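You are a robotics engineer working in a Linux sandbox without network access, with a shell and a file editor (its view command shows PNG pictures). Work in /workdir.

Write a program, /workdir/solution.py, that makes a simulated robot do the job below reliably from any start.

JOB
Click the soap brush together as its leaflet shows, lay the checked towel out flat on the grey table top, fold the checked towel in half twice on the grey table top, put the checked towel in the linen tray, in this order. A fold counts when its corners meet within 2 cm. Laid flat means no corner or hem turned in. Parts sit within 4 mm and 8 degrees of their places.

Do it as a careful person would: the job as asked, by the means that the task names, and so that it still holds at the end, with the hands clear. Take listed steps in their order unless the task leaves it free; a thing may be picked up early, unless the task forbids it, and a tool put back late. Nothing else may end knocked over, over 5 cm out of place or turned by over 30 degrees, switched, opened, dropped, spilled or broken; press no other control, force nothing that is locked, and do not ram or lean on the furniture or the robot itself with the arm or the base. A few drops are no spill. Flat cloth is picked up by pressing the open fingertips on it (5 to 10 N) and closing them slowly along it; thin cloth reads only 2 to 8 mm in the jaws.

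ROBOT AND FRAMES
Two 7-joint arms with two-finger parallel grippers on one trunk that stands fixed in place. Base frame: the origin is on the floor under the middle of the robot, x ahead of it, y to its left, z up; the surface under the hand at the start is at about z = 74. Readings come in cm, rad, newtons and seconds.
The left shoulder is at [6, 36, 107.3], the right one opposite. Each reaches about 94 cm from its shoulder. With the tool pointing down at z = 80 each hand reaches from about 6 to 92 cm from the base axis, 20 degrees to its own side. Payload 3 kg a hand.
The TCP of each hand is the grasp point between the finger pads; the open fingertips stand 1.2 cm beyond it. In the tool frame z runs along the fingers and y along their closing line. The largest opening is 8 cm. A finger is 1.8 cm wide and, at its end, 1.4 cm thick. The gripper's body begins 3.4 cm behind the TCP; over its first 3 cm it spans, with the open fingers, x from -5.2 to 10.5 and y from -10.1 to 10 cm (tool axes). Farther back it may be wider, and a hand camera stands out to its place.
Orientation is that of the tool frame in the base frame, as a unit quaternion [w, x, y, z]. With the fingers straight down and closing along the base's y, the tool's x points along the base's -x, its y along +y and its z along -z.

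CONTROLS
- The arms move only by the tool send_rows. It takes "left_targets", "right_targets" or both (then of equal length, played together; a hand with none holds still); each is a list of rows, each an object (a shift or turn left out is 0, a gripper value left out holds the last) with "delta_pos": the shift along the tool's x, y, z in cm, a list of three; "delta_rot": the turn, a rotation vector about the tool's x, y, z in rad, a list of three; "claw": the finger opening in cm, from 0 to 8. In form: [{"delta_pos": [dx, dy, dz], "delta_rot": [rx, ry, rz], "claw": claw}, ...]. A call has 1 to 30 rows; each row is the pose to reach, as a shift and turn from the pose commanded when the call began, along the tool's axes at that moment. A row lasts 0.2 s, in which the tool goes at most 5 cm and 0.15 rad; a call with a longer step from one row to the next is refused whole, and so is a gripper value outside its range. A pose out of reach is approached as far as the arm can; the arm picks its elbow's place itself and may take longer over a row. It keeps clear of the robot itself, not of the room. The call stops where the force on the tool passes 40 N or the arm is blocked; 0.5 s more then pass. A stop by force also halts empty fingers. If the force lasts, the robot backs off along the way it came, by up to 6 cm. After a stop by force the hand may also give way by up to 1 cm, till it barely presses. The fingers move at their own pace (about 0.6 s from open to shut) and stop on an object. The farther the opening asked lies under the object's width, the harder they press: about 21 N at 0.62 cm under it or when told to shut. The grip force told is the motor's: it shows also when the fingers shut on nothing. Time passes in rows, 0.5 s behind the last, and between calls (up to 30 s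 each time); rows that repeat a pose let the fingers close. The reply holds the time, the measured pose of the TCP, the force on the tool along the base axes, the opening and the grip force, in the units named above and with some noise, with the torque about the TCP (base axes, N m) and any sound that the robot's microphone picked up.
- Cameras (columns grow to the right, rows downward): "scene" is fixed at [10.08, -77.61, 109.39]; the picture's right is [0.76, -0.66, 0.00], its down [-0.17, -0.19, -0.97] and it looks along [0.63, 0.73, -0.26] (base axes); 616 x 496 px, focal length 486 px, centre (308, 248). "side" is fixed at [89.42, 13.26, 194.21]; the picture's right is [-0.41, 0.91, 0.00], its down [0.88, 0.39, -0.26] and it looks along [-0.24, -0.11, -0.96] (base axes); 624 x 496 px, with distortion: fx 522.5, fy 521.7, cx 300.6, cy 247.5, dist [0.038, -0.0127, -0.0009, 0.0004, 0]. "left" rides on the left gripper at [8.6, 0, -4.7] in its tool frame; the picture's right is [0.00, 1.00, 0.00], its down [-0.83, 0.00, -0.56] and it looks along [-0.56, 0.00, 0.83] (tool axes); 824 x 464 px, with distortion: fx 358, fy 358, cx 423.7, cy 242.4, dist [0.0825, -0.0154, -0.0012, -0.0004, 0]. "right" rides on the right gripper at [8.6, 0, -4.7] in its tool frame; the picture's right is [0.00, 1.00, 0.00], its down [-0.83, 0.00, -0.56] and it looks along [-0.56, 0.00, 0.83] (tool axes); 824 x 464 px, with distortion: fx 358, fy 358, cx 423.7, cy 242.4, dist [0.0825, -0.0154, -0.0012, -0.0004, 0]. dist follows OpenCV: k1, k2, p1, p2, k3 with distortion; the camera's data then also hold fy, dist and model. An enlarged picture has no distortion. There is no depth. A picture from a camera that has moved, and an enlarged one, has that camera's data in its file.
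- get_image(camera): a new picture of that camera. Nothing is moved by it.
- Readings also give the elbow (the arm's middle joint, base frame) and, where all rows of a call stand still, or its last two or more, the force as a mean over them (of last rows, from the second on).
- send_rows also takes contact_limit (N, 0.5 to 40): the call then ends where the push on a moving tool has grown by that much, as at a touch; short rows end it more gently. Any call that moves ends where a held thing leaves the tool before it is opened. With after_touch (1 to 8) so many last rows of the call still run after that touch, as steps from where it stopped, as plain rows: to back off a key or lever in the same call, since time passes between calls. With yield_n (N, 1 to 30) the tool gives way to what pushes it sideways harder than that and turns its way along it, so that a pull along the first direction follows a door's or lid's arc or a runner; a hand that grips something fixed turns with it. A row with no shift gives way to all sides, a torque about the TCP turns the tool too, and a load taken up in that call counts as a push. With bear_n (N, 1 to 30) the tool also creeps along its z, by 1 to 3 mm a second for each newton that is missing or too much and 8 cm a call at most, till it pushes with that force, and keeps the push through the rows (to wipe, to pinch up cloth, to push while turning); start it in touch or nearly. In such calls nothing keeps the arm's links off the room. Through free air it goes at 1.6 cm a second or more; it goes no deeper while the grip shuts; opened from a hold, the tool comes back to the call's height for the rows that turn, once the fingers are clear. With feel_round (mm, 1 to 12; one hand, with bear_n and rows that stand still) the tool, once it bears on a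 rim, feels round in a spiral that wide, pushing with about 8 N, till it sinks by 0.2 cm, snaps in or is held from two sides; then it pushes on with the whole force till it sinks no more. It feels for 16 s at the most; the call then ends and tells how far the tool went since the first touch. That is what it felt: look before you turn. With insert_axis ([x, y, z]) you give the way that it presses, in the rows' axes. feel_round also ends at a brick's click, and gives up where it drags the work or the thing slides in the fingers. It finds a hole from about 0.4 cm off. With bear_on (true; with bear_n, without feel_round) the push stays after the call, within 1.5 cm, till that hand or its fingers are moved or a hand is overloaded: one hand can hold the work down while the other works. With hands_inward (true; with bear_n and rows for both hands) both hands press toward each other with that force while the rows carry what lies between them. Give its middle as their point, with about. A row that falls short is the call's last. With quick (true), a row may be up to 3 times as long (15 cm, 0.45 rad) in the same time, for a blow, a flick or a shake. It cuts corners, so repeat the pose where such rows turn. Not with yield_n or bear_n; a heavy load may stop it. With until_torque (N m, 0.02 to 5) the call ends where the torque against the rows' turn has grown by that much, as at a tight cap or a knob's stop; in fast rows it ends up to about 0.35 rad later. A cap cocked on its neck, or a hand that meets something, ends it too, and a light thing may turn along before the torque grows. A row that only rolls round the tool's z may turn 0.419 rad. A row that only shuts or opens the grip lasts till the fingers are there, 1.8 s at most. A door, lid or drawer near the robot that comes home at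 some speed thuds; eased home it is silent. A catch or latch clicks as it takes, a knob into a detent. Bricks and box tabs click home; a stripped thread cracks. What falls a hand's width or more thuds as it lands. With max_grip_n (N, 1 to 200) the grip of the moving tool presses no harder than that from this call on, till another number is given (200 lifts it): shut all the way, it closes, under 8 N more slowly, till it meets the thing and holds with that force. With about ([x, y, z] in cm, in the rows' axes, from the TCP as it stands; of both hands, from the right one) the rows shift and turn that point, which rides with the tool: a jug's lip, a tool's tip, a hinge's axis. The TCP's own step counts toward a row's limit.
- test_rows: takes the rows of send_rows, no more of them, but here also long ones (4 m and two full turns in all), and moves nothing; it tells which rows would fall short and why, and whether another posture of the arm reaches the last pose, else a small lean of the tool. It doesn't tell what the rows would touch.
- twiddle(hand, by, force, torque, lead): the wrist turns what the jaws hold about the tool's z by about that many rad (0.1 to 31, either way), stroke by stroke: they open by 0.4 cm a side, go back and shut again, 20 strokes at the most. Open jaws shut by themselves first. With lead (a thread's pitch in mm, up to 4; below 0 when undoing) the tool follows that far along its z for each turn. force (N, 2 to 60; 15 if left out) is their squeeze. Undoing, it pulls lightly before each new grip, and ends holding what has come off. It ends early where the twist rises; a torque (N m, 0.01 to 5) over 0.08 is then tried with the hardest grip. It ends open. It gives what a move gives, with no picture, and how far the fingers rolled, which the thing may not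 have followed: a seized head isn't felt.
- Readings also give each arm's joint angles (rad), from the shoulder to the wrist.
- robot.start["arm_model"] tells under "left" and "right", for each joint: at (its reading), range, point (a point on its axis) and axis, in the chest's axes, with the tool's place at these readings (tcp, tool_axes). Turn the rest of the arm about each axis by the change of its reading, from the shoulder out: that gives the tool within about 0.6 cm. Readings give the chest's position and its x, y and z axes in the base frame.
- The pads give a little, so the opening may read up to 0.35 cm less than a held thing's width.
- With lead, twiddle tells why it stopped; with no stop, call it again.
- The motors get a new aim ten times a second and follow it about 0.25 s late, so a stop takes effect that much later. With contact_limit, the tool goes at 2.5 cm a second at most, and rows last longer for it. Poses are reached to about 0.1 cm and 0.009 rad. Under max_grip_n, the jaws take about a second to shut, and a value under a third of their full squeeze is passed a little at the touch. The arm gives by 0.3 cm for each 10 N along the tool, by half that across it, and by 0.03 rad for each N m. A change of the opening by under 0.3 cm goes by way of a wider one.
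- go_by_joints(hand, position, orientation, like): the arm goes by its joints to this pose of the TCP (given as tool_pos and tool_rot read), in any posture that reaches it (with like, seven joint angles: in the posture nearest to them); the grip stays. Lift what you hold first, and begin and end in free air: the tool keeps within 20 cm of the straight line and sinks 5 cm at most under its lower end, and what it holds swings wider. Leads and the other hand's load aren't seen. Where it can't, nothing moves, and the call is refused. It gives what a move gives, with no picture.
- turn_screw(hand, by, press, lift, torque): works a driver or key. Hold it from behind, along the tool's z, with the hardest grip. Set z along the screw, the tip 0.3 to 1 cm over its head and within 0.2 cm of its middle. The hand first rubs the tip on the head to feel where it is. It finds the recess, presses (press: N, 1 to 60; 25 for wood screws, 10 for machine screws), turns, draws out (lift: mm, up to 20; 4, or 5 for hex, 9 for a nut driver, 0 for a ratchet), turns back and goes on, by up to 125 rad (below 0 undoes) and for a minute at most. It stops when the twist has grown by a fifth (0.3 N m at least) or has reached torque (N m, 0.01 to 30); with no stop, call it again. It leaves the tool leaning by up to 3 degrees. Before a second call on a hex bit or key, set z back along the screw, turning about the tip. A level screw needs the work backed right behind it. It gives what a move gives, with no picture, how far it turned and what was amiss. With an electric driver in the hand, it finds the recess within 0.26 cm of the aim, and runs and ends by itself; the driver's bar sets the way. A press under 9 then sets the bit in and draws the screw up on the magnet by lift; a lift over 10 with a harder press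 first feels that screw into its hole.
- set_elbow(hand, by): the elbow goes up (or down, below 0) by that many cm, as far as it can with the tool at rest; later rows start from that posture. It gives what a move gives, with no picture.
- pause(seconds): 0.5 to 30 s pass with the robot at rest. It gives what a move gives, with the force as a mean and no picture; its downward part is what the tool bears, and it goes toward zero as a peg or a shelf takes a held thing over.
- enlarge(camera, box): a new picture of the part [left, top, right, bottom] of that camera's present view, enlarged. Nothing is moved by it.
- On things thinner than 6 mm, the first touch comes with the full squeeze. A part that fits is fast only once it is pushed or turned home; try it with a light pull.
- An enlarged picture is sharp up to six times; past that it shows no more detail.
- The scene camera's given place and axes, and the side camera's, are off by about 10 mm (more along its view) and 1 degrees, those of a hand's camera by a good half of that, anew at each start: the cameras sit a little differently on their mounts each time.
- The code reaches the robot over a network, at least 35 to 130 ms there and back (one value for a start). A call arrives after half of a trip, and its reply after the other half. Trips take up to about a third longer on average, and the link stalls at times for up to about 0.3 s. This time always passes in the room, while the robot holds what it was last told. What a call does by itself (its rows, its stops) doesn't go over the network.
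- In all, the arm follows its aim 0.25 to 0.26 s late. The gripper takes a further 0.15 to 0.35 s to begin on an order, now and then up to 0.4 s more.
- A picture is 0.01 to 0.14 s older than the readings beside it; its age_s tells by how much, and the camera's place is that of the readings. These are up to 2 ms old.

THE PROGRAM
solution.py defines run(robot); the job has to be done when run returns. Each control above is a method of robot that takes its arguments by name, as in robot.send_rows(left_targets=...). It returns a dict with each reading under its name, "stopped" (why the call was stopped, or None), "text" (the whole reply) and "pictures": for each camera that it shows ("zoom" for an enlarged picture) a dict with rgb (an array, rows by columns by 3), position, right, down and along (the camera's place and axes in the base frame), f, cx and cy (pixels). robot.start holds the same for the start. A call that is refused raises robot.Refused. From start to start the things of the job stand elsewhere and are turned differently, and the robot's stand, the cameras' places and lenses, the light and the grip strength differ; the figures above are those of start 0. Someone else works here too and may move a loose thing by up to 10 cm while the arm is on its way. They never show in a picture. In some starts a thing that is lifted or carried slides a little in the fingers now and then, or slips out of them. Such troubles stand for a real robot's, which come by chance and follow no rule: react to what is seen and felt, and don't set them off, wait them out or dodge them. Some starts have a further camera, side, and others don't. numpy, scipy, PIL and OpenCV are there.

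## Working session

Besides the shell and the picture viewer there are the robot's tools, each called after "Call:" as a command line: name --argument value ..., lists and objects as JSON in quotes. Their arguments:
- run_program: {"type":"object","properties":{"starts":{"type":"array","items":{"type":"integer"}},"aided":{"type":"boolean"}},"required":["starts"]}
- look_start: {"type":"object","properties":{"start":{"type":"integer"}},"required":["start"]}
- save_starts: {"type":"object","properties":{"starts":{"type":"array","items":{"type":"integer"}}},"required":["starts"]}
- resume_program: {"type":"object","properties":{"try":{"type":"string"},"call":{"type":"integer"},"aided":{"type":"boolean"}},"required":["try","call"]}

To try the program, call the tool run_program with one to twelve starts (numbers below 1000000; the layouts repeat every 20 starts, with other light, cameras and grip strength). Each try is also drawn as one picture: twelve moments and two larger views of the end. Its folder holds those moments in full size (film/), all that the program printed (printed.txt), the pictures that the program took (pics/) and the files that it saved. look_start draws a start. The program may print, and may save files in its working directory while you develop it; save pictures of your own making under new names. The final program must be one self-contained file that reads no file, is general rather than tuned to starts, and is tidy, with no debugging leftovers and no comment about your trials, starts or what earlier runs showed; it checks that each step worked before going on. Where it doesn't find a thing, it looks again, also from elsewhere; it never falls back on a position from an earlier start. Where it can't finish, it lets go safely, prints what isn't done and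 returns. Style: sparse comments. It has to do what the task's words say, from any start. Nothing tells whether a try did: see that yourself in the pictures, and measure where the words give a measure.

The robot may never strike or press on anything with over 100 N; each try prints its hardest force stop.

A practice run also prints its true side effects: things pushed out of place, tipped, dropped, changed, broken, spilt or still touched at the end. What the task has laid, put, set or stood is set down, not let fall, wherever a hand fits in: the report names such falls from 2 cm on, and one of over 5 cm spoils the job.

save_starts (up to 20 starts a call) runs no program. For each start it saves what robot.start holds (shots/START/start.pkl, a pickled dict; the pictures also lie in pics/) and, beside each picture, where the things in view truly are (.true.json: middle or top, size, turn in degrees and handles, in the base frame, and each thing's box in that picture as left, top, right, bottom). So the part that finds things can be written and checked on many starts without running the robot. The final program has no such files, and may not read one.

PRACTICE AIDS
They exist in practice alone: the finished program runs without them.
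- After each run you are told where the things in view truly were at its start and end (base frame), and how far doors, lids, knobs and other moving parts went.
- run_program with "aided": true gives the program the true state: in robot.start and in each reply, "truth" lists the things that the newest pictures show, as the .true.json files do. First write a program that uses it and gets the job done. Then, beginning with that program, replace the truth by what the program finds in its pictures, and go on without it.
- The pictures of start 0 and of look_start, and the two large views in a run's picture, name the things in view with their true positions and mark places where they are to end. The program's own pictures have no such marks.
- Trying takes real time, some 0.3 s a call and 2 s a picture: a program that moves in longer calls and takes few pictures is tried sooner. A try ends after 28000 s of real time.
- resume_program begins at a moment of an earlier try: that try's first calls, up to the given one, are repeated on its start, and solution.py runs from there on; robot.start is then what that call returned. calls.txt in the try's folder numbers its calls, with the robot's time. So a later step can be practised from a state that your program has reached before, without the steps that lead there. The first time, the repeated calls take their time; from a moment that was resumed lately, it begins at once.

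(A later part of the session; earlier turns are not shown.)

View /tmp/final_0.png

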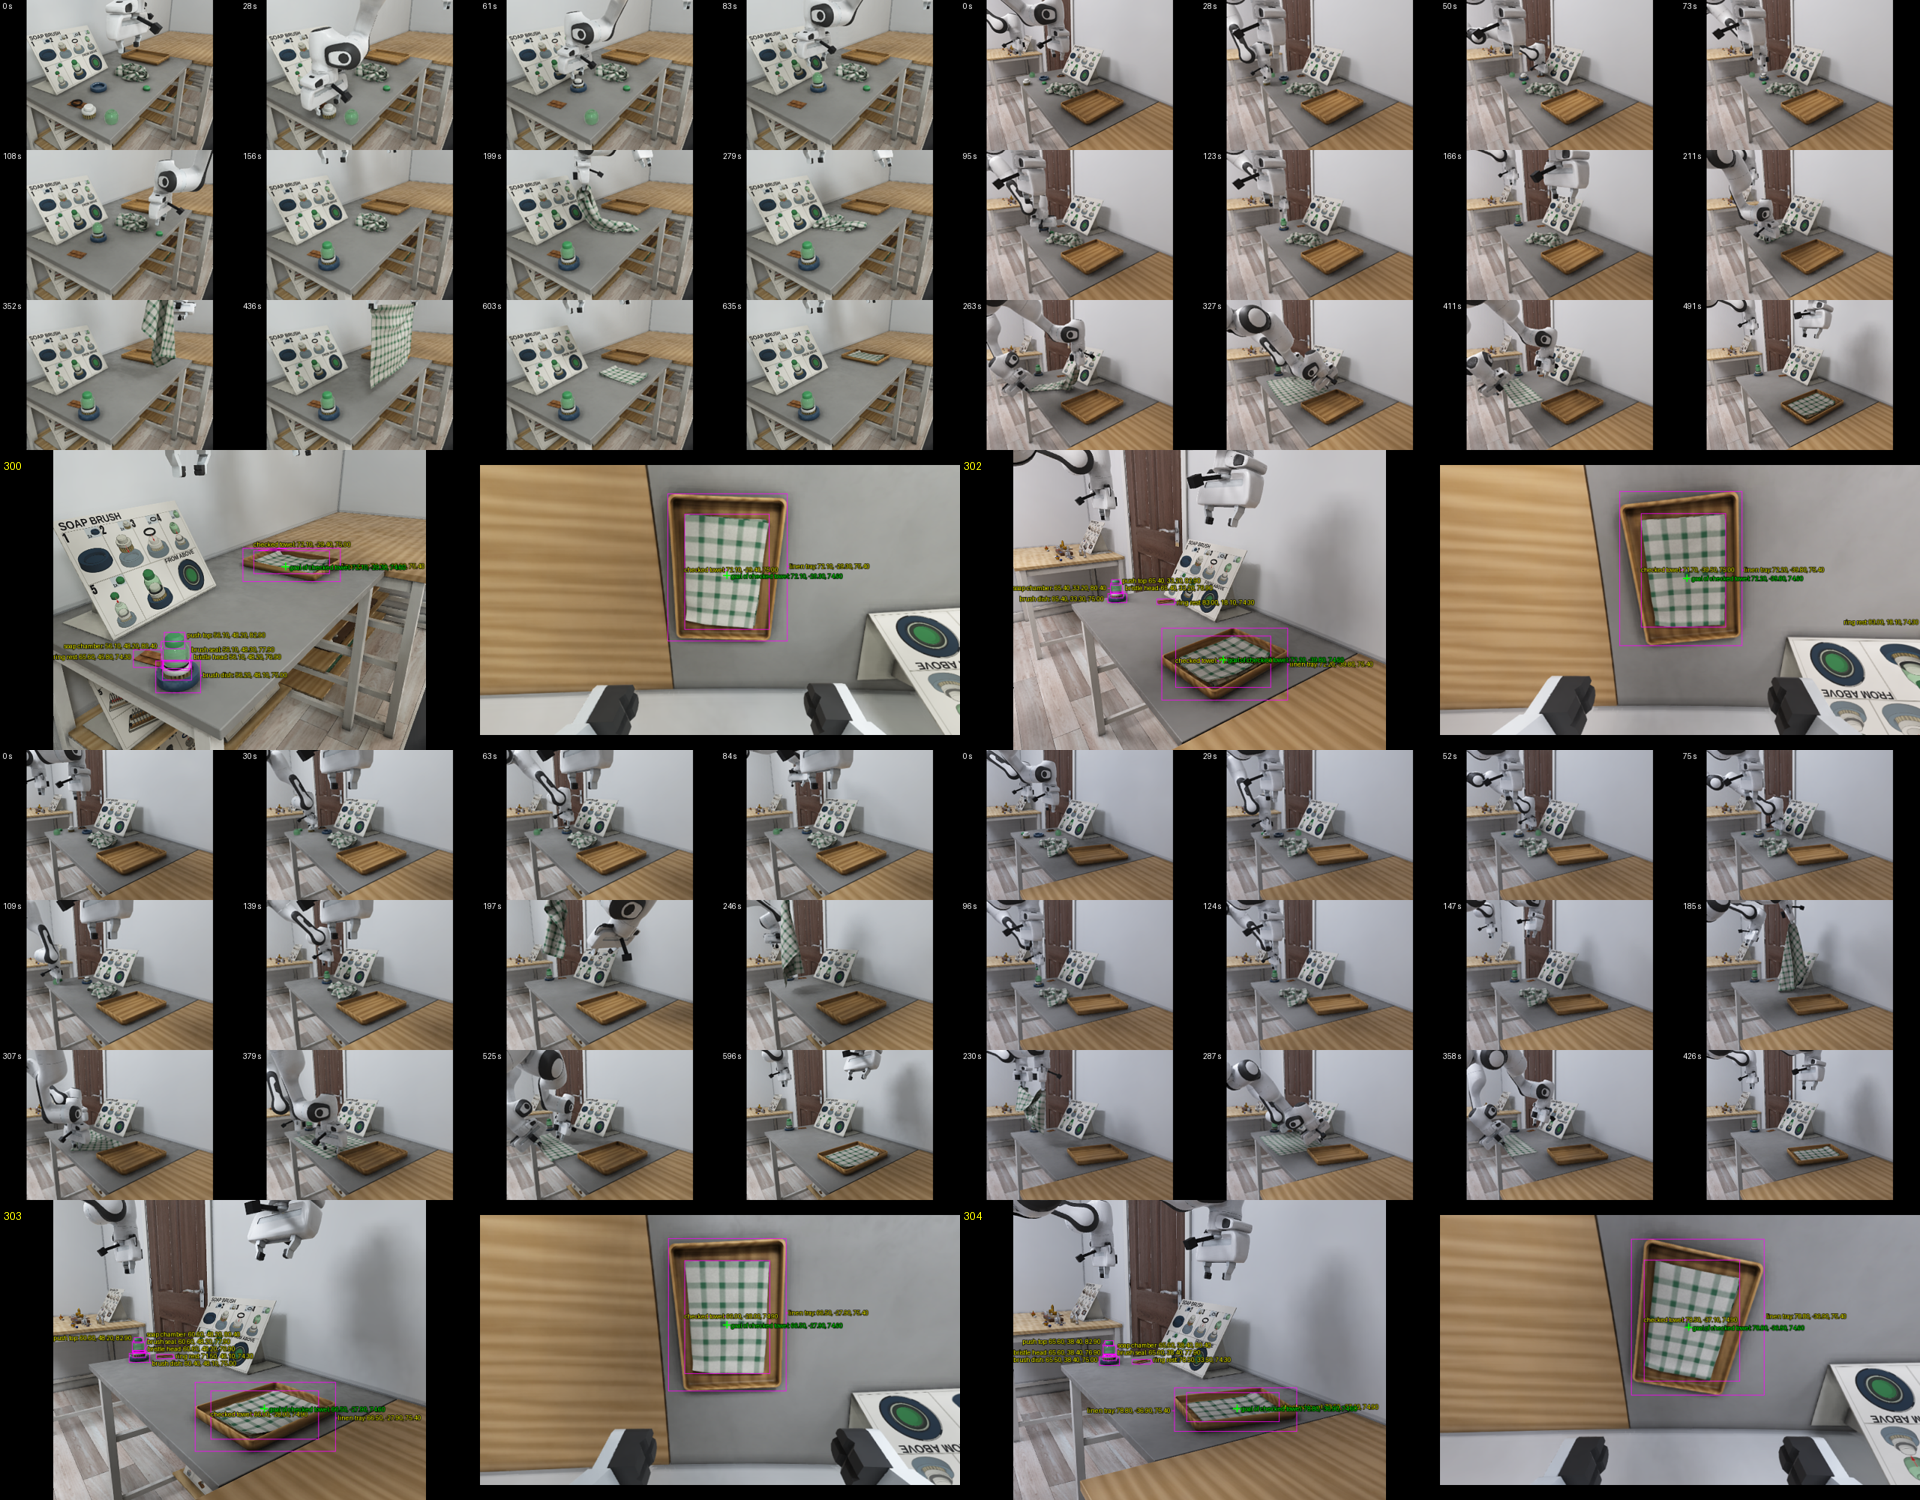

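View /tmp/final_1.png

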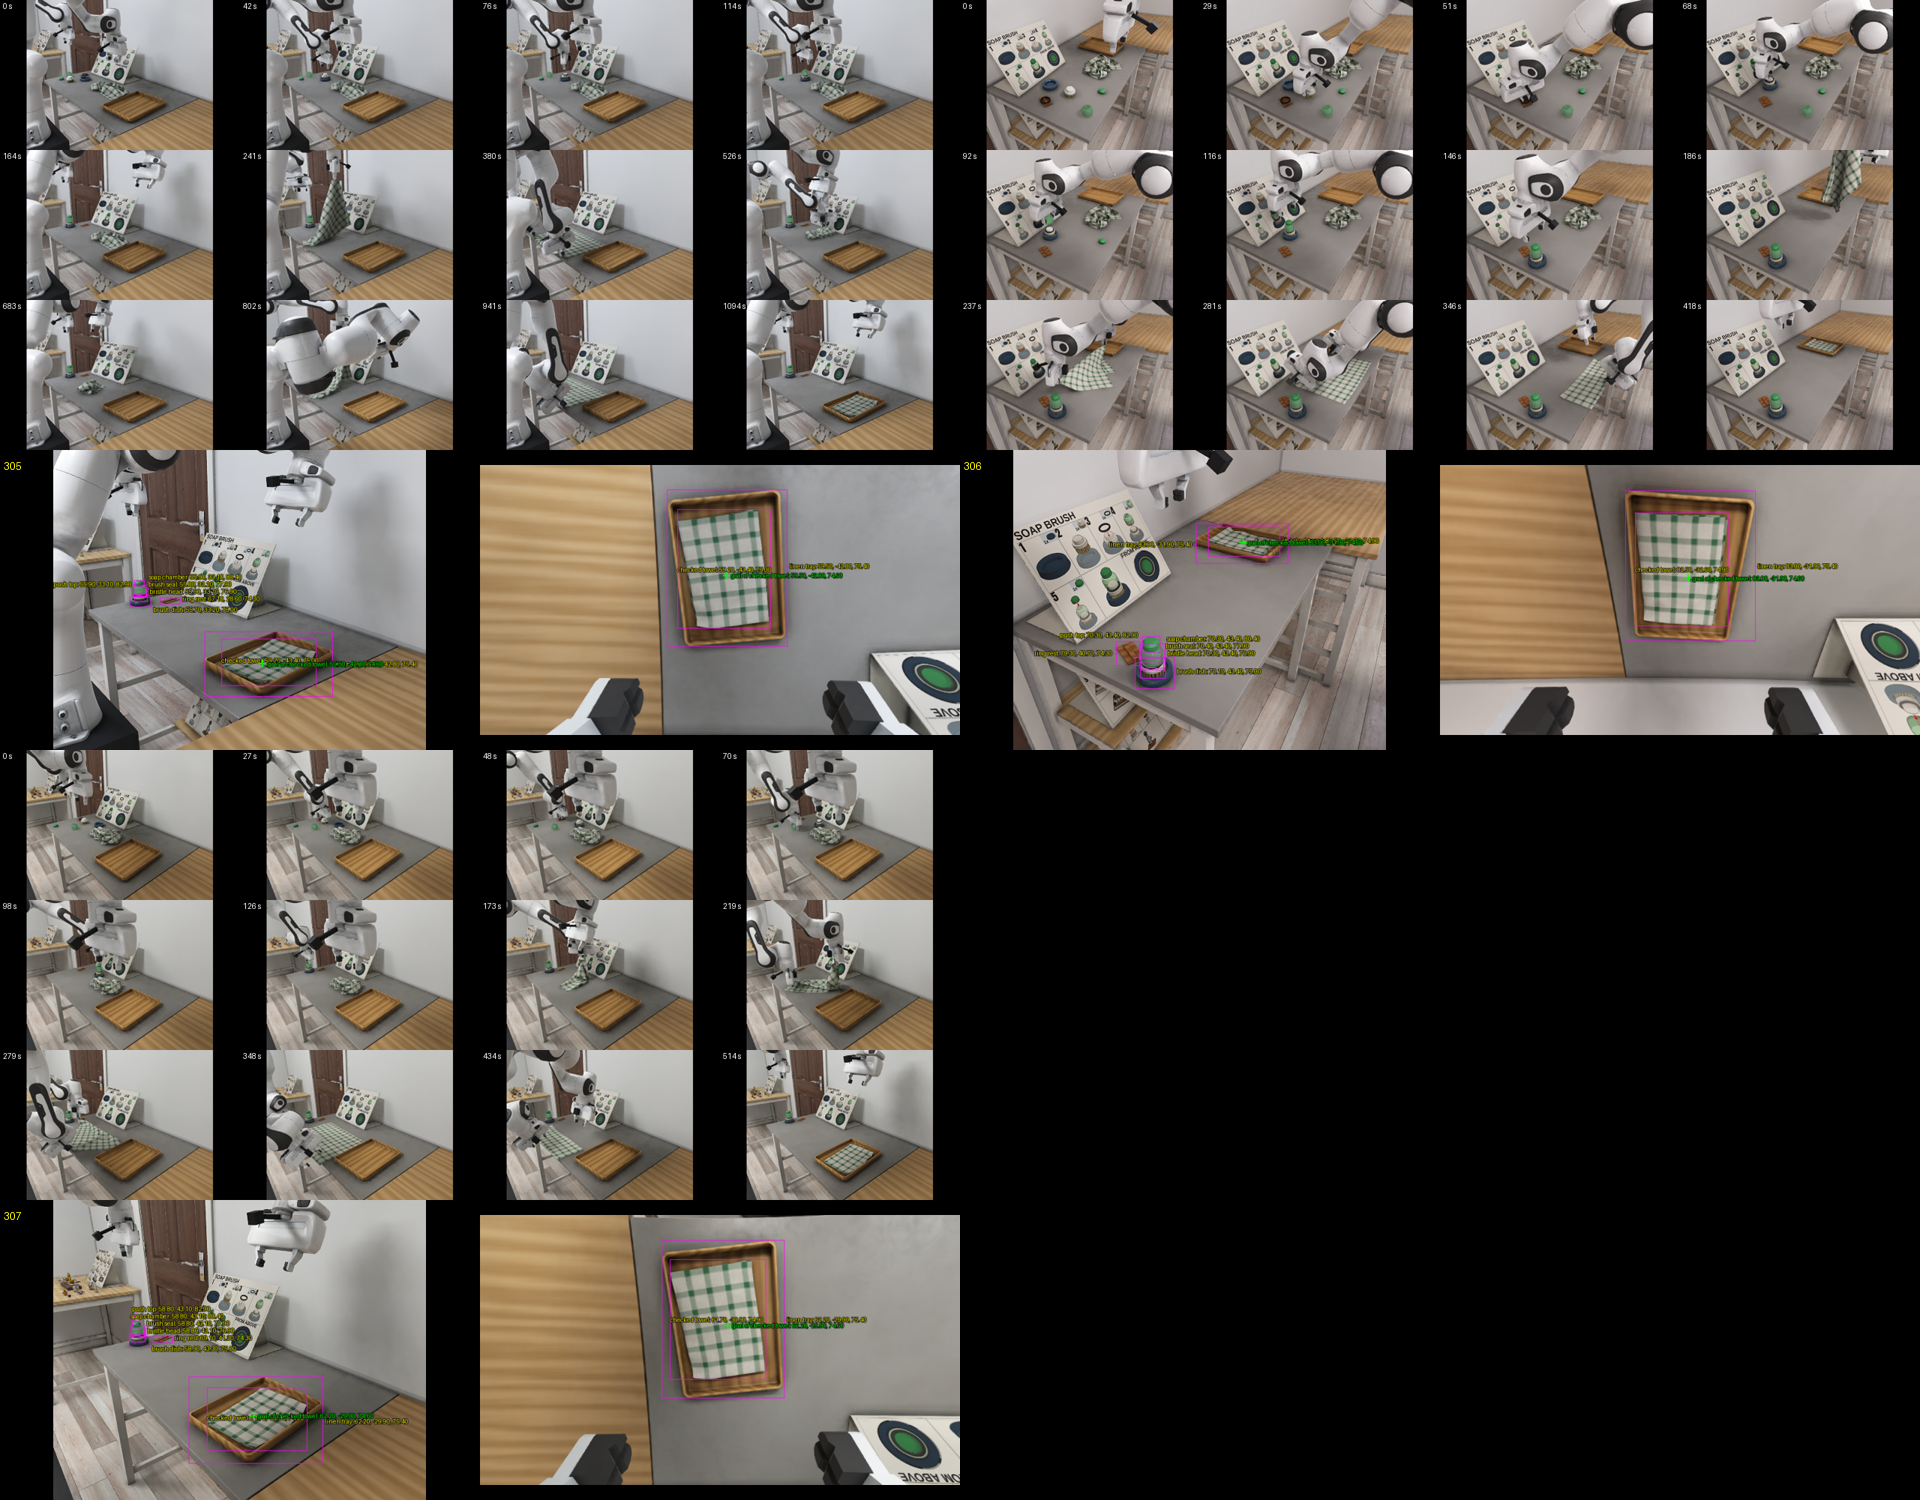

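View /tmp/final_2.png

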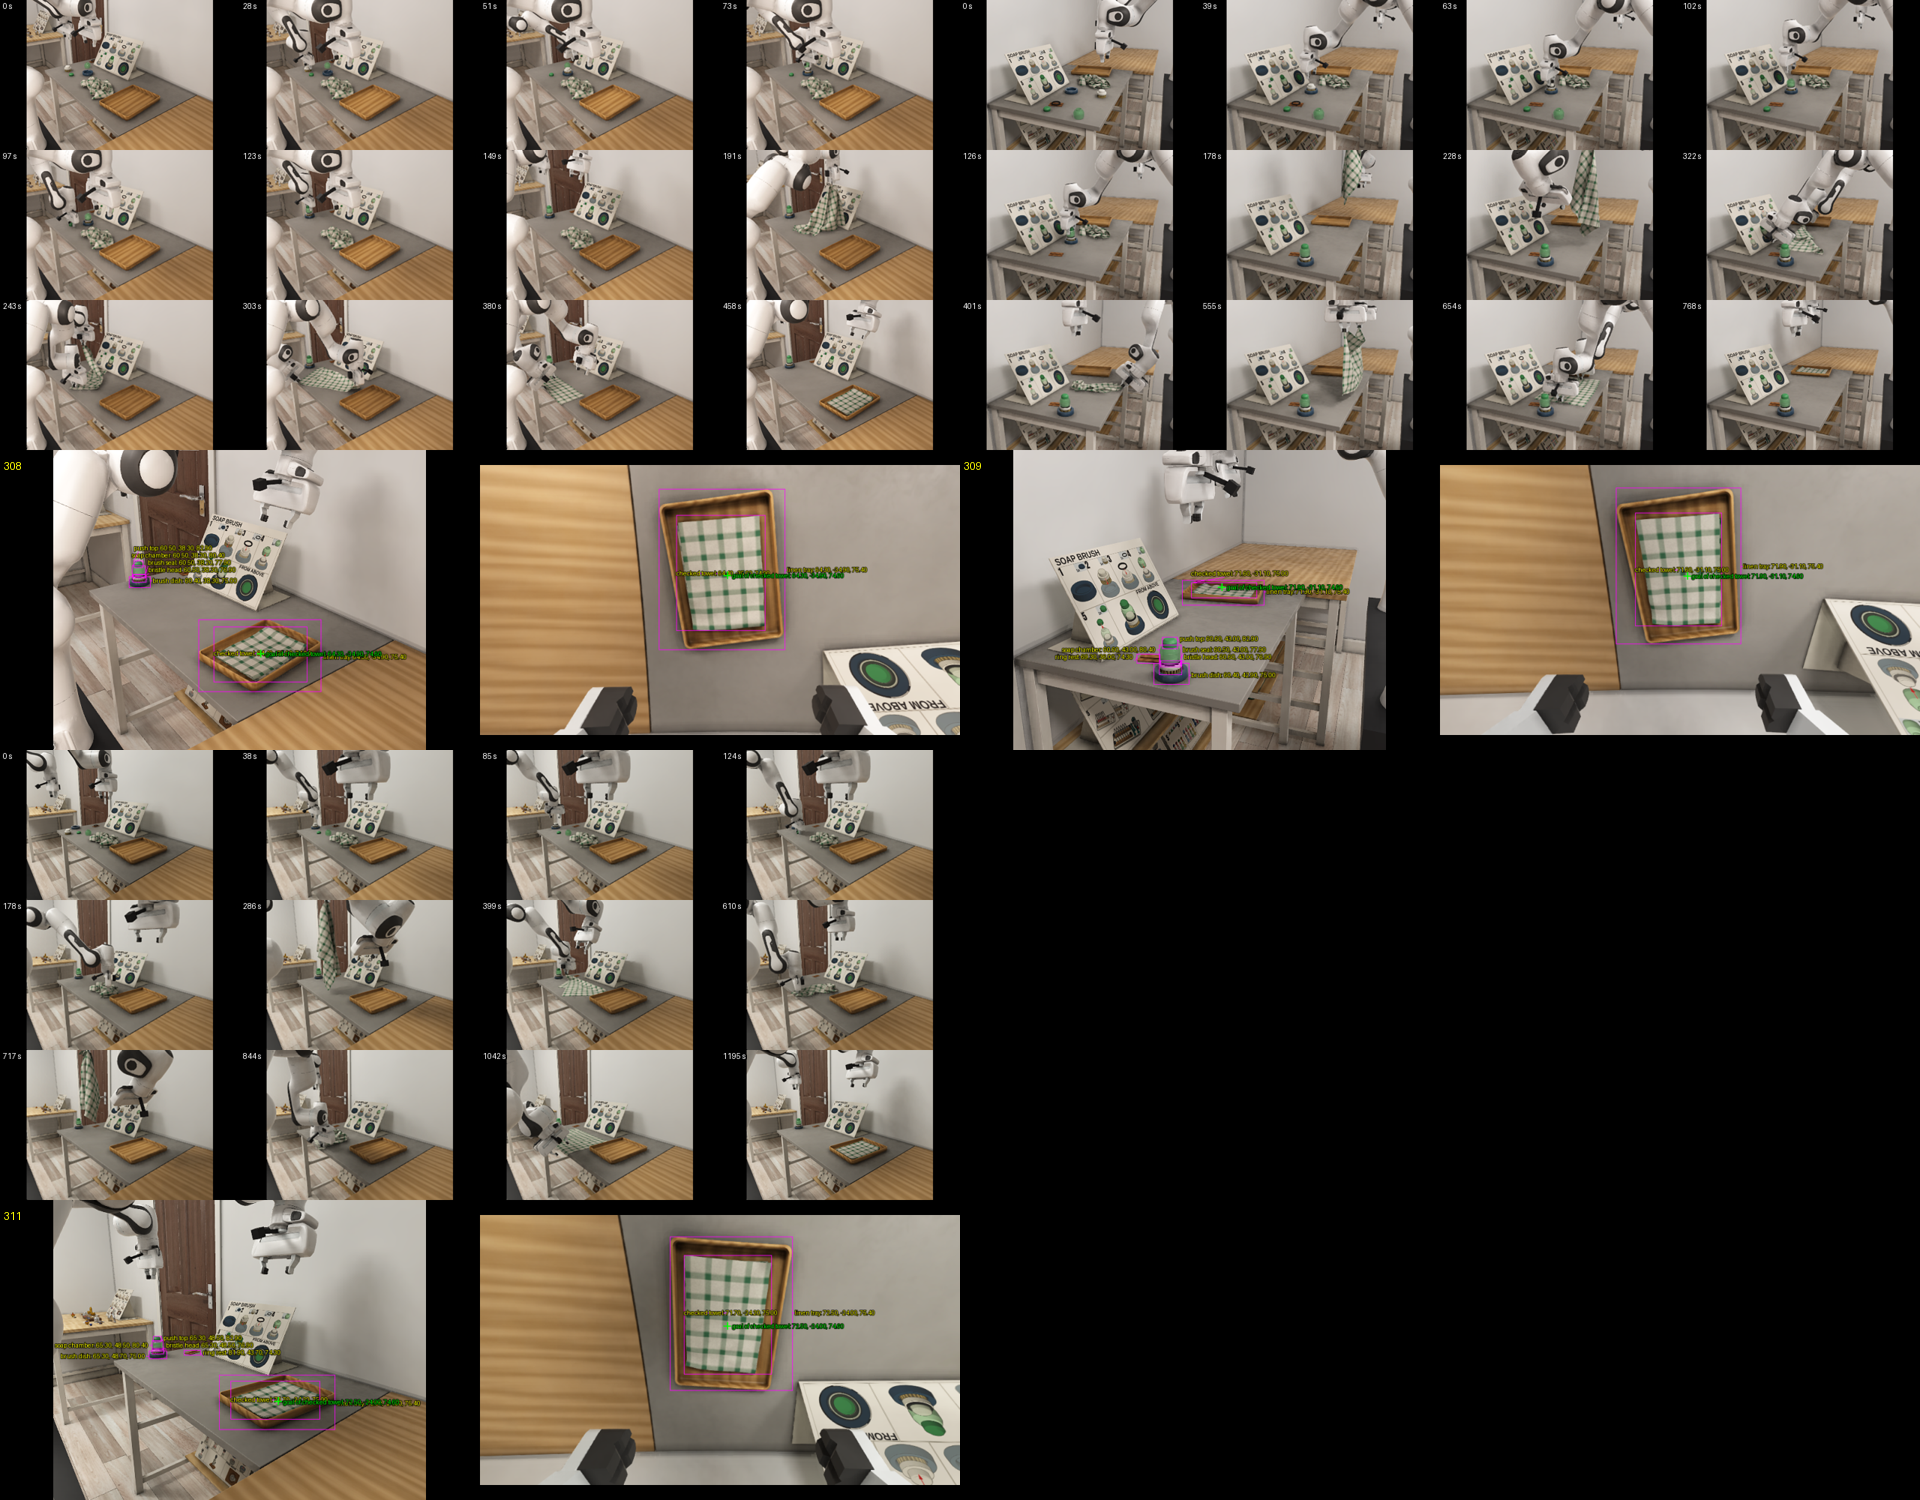

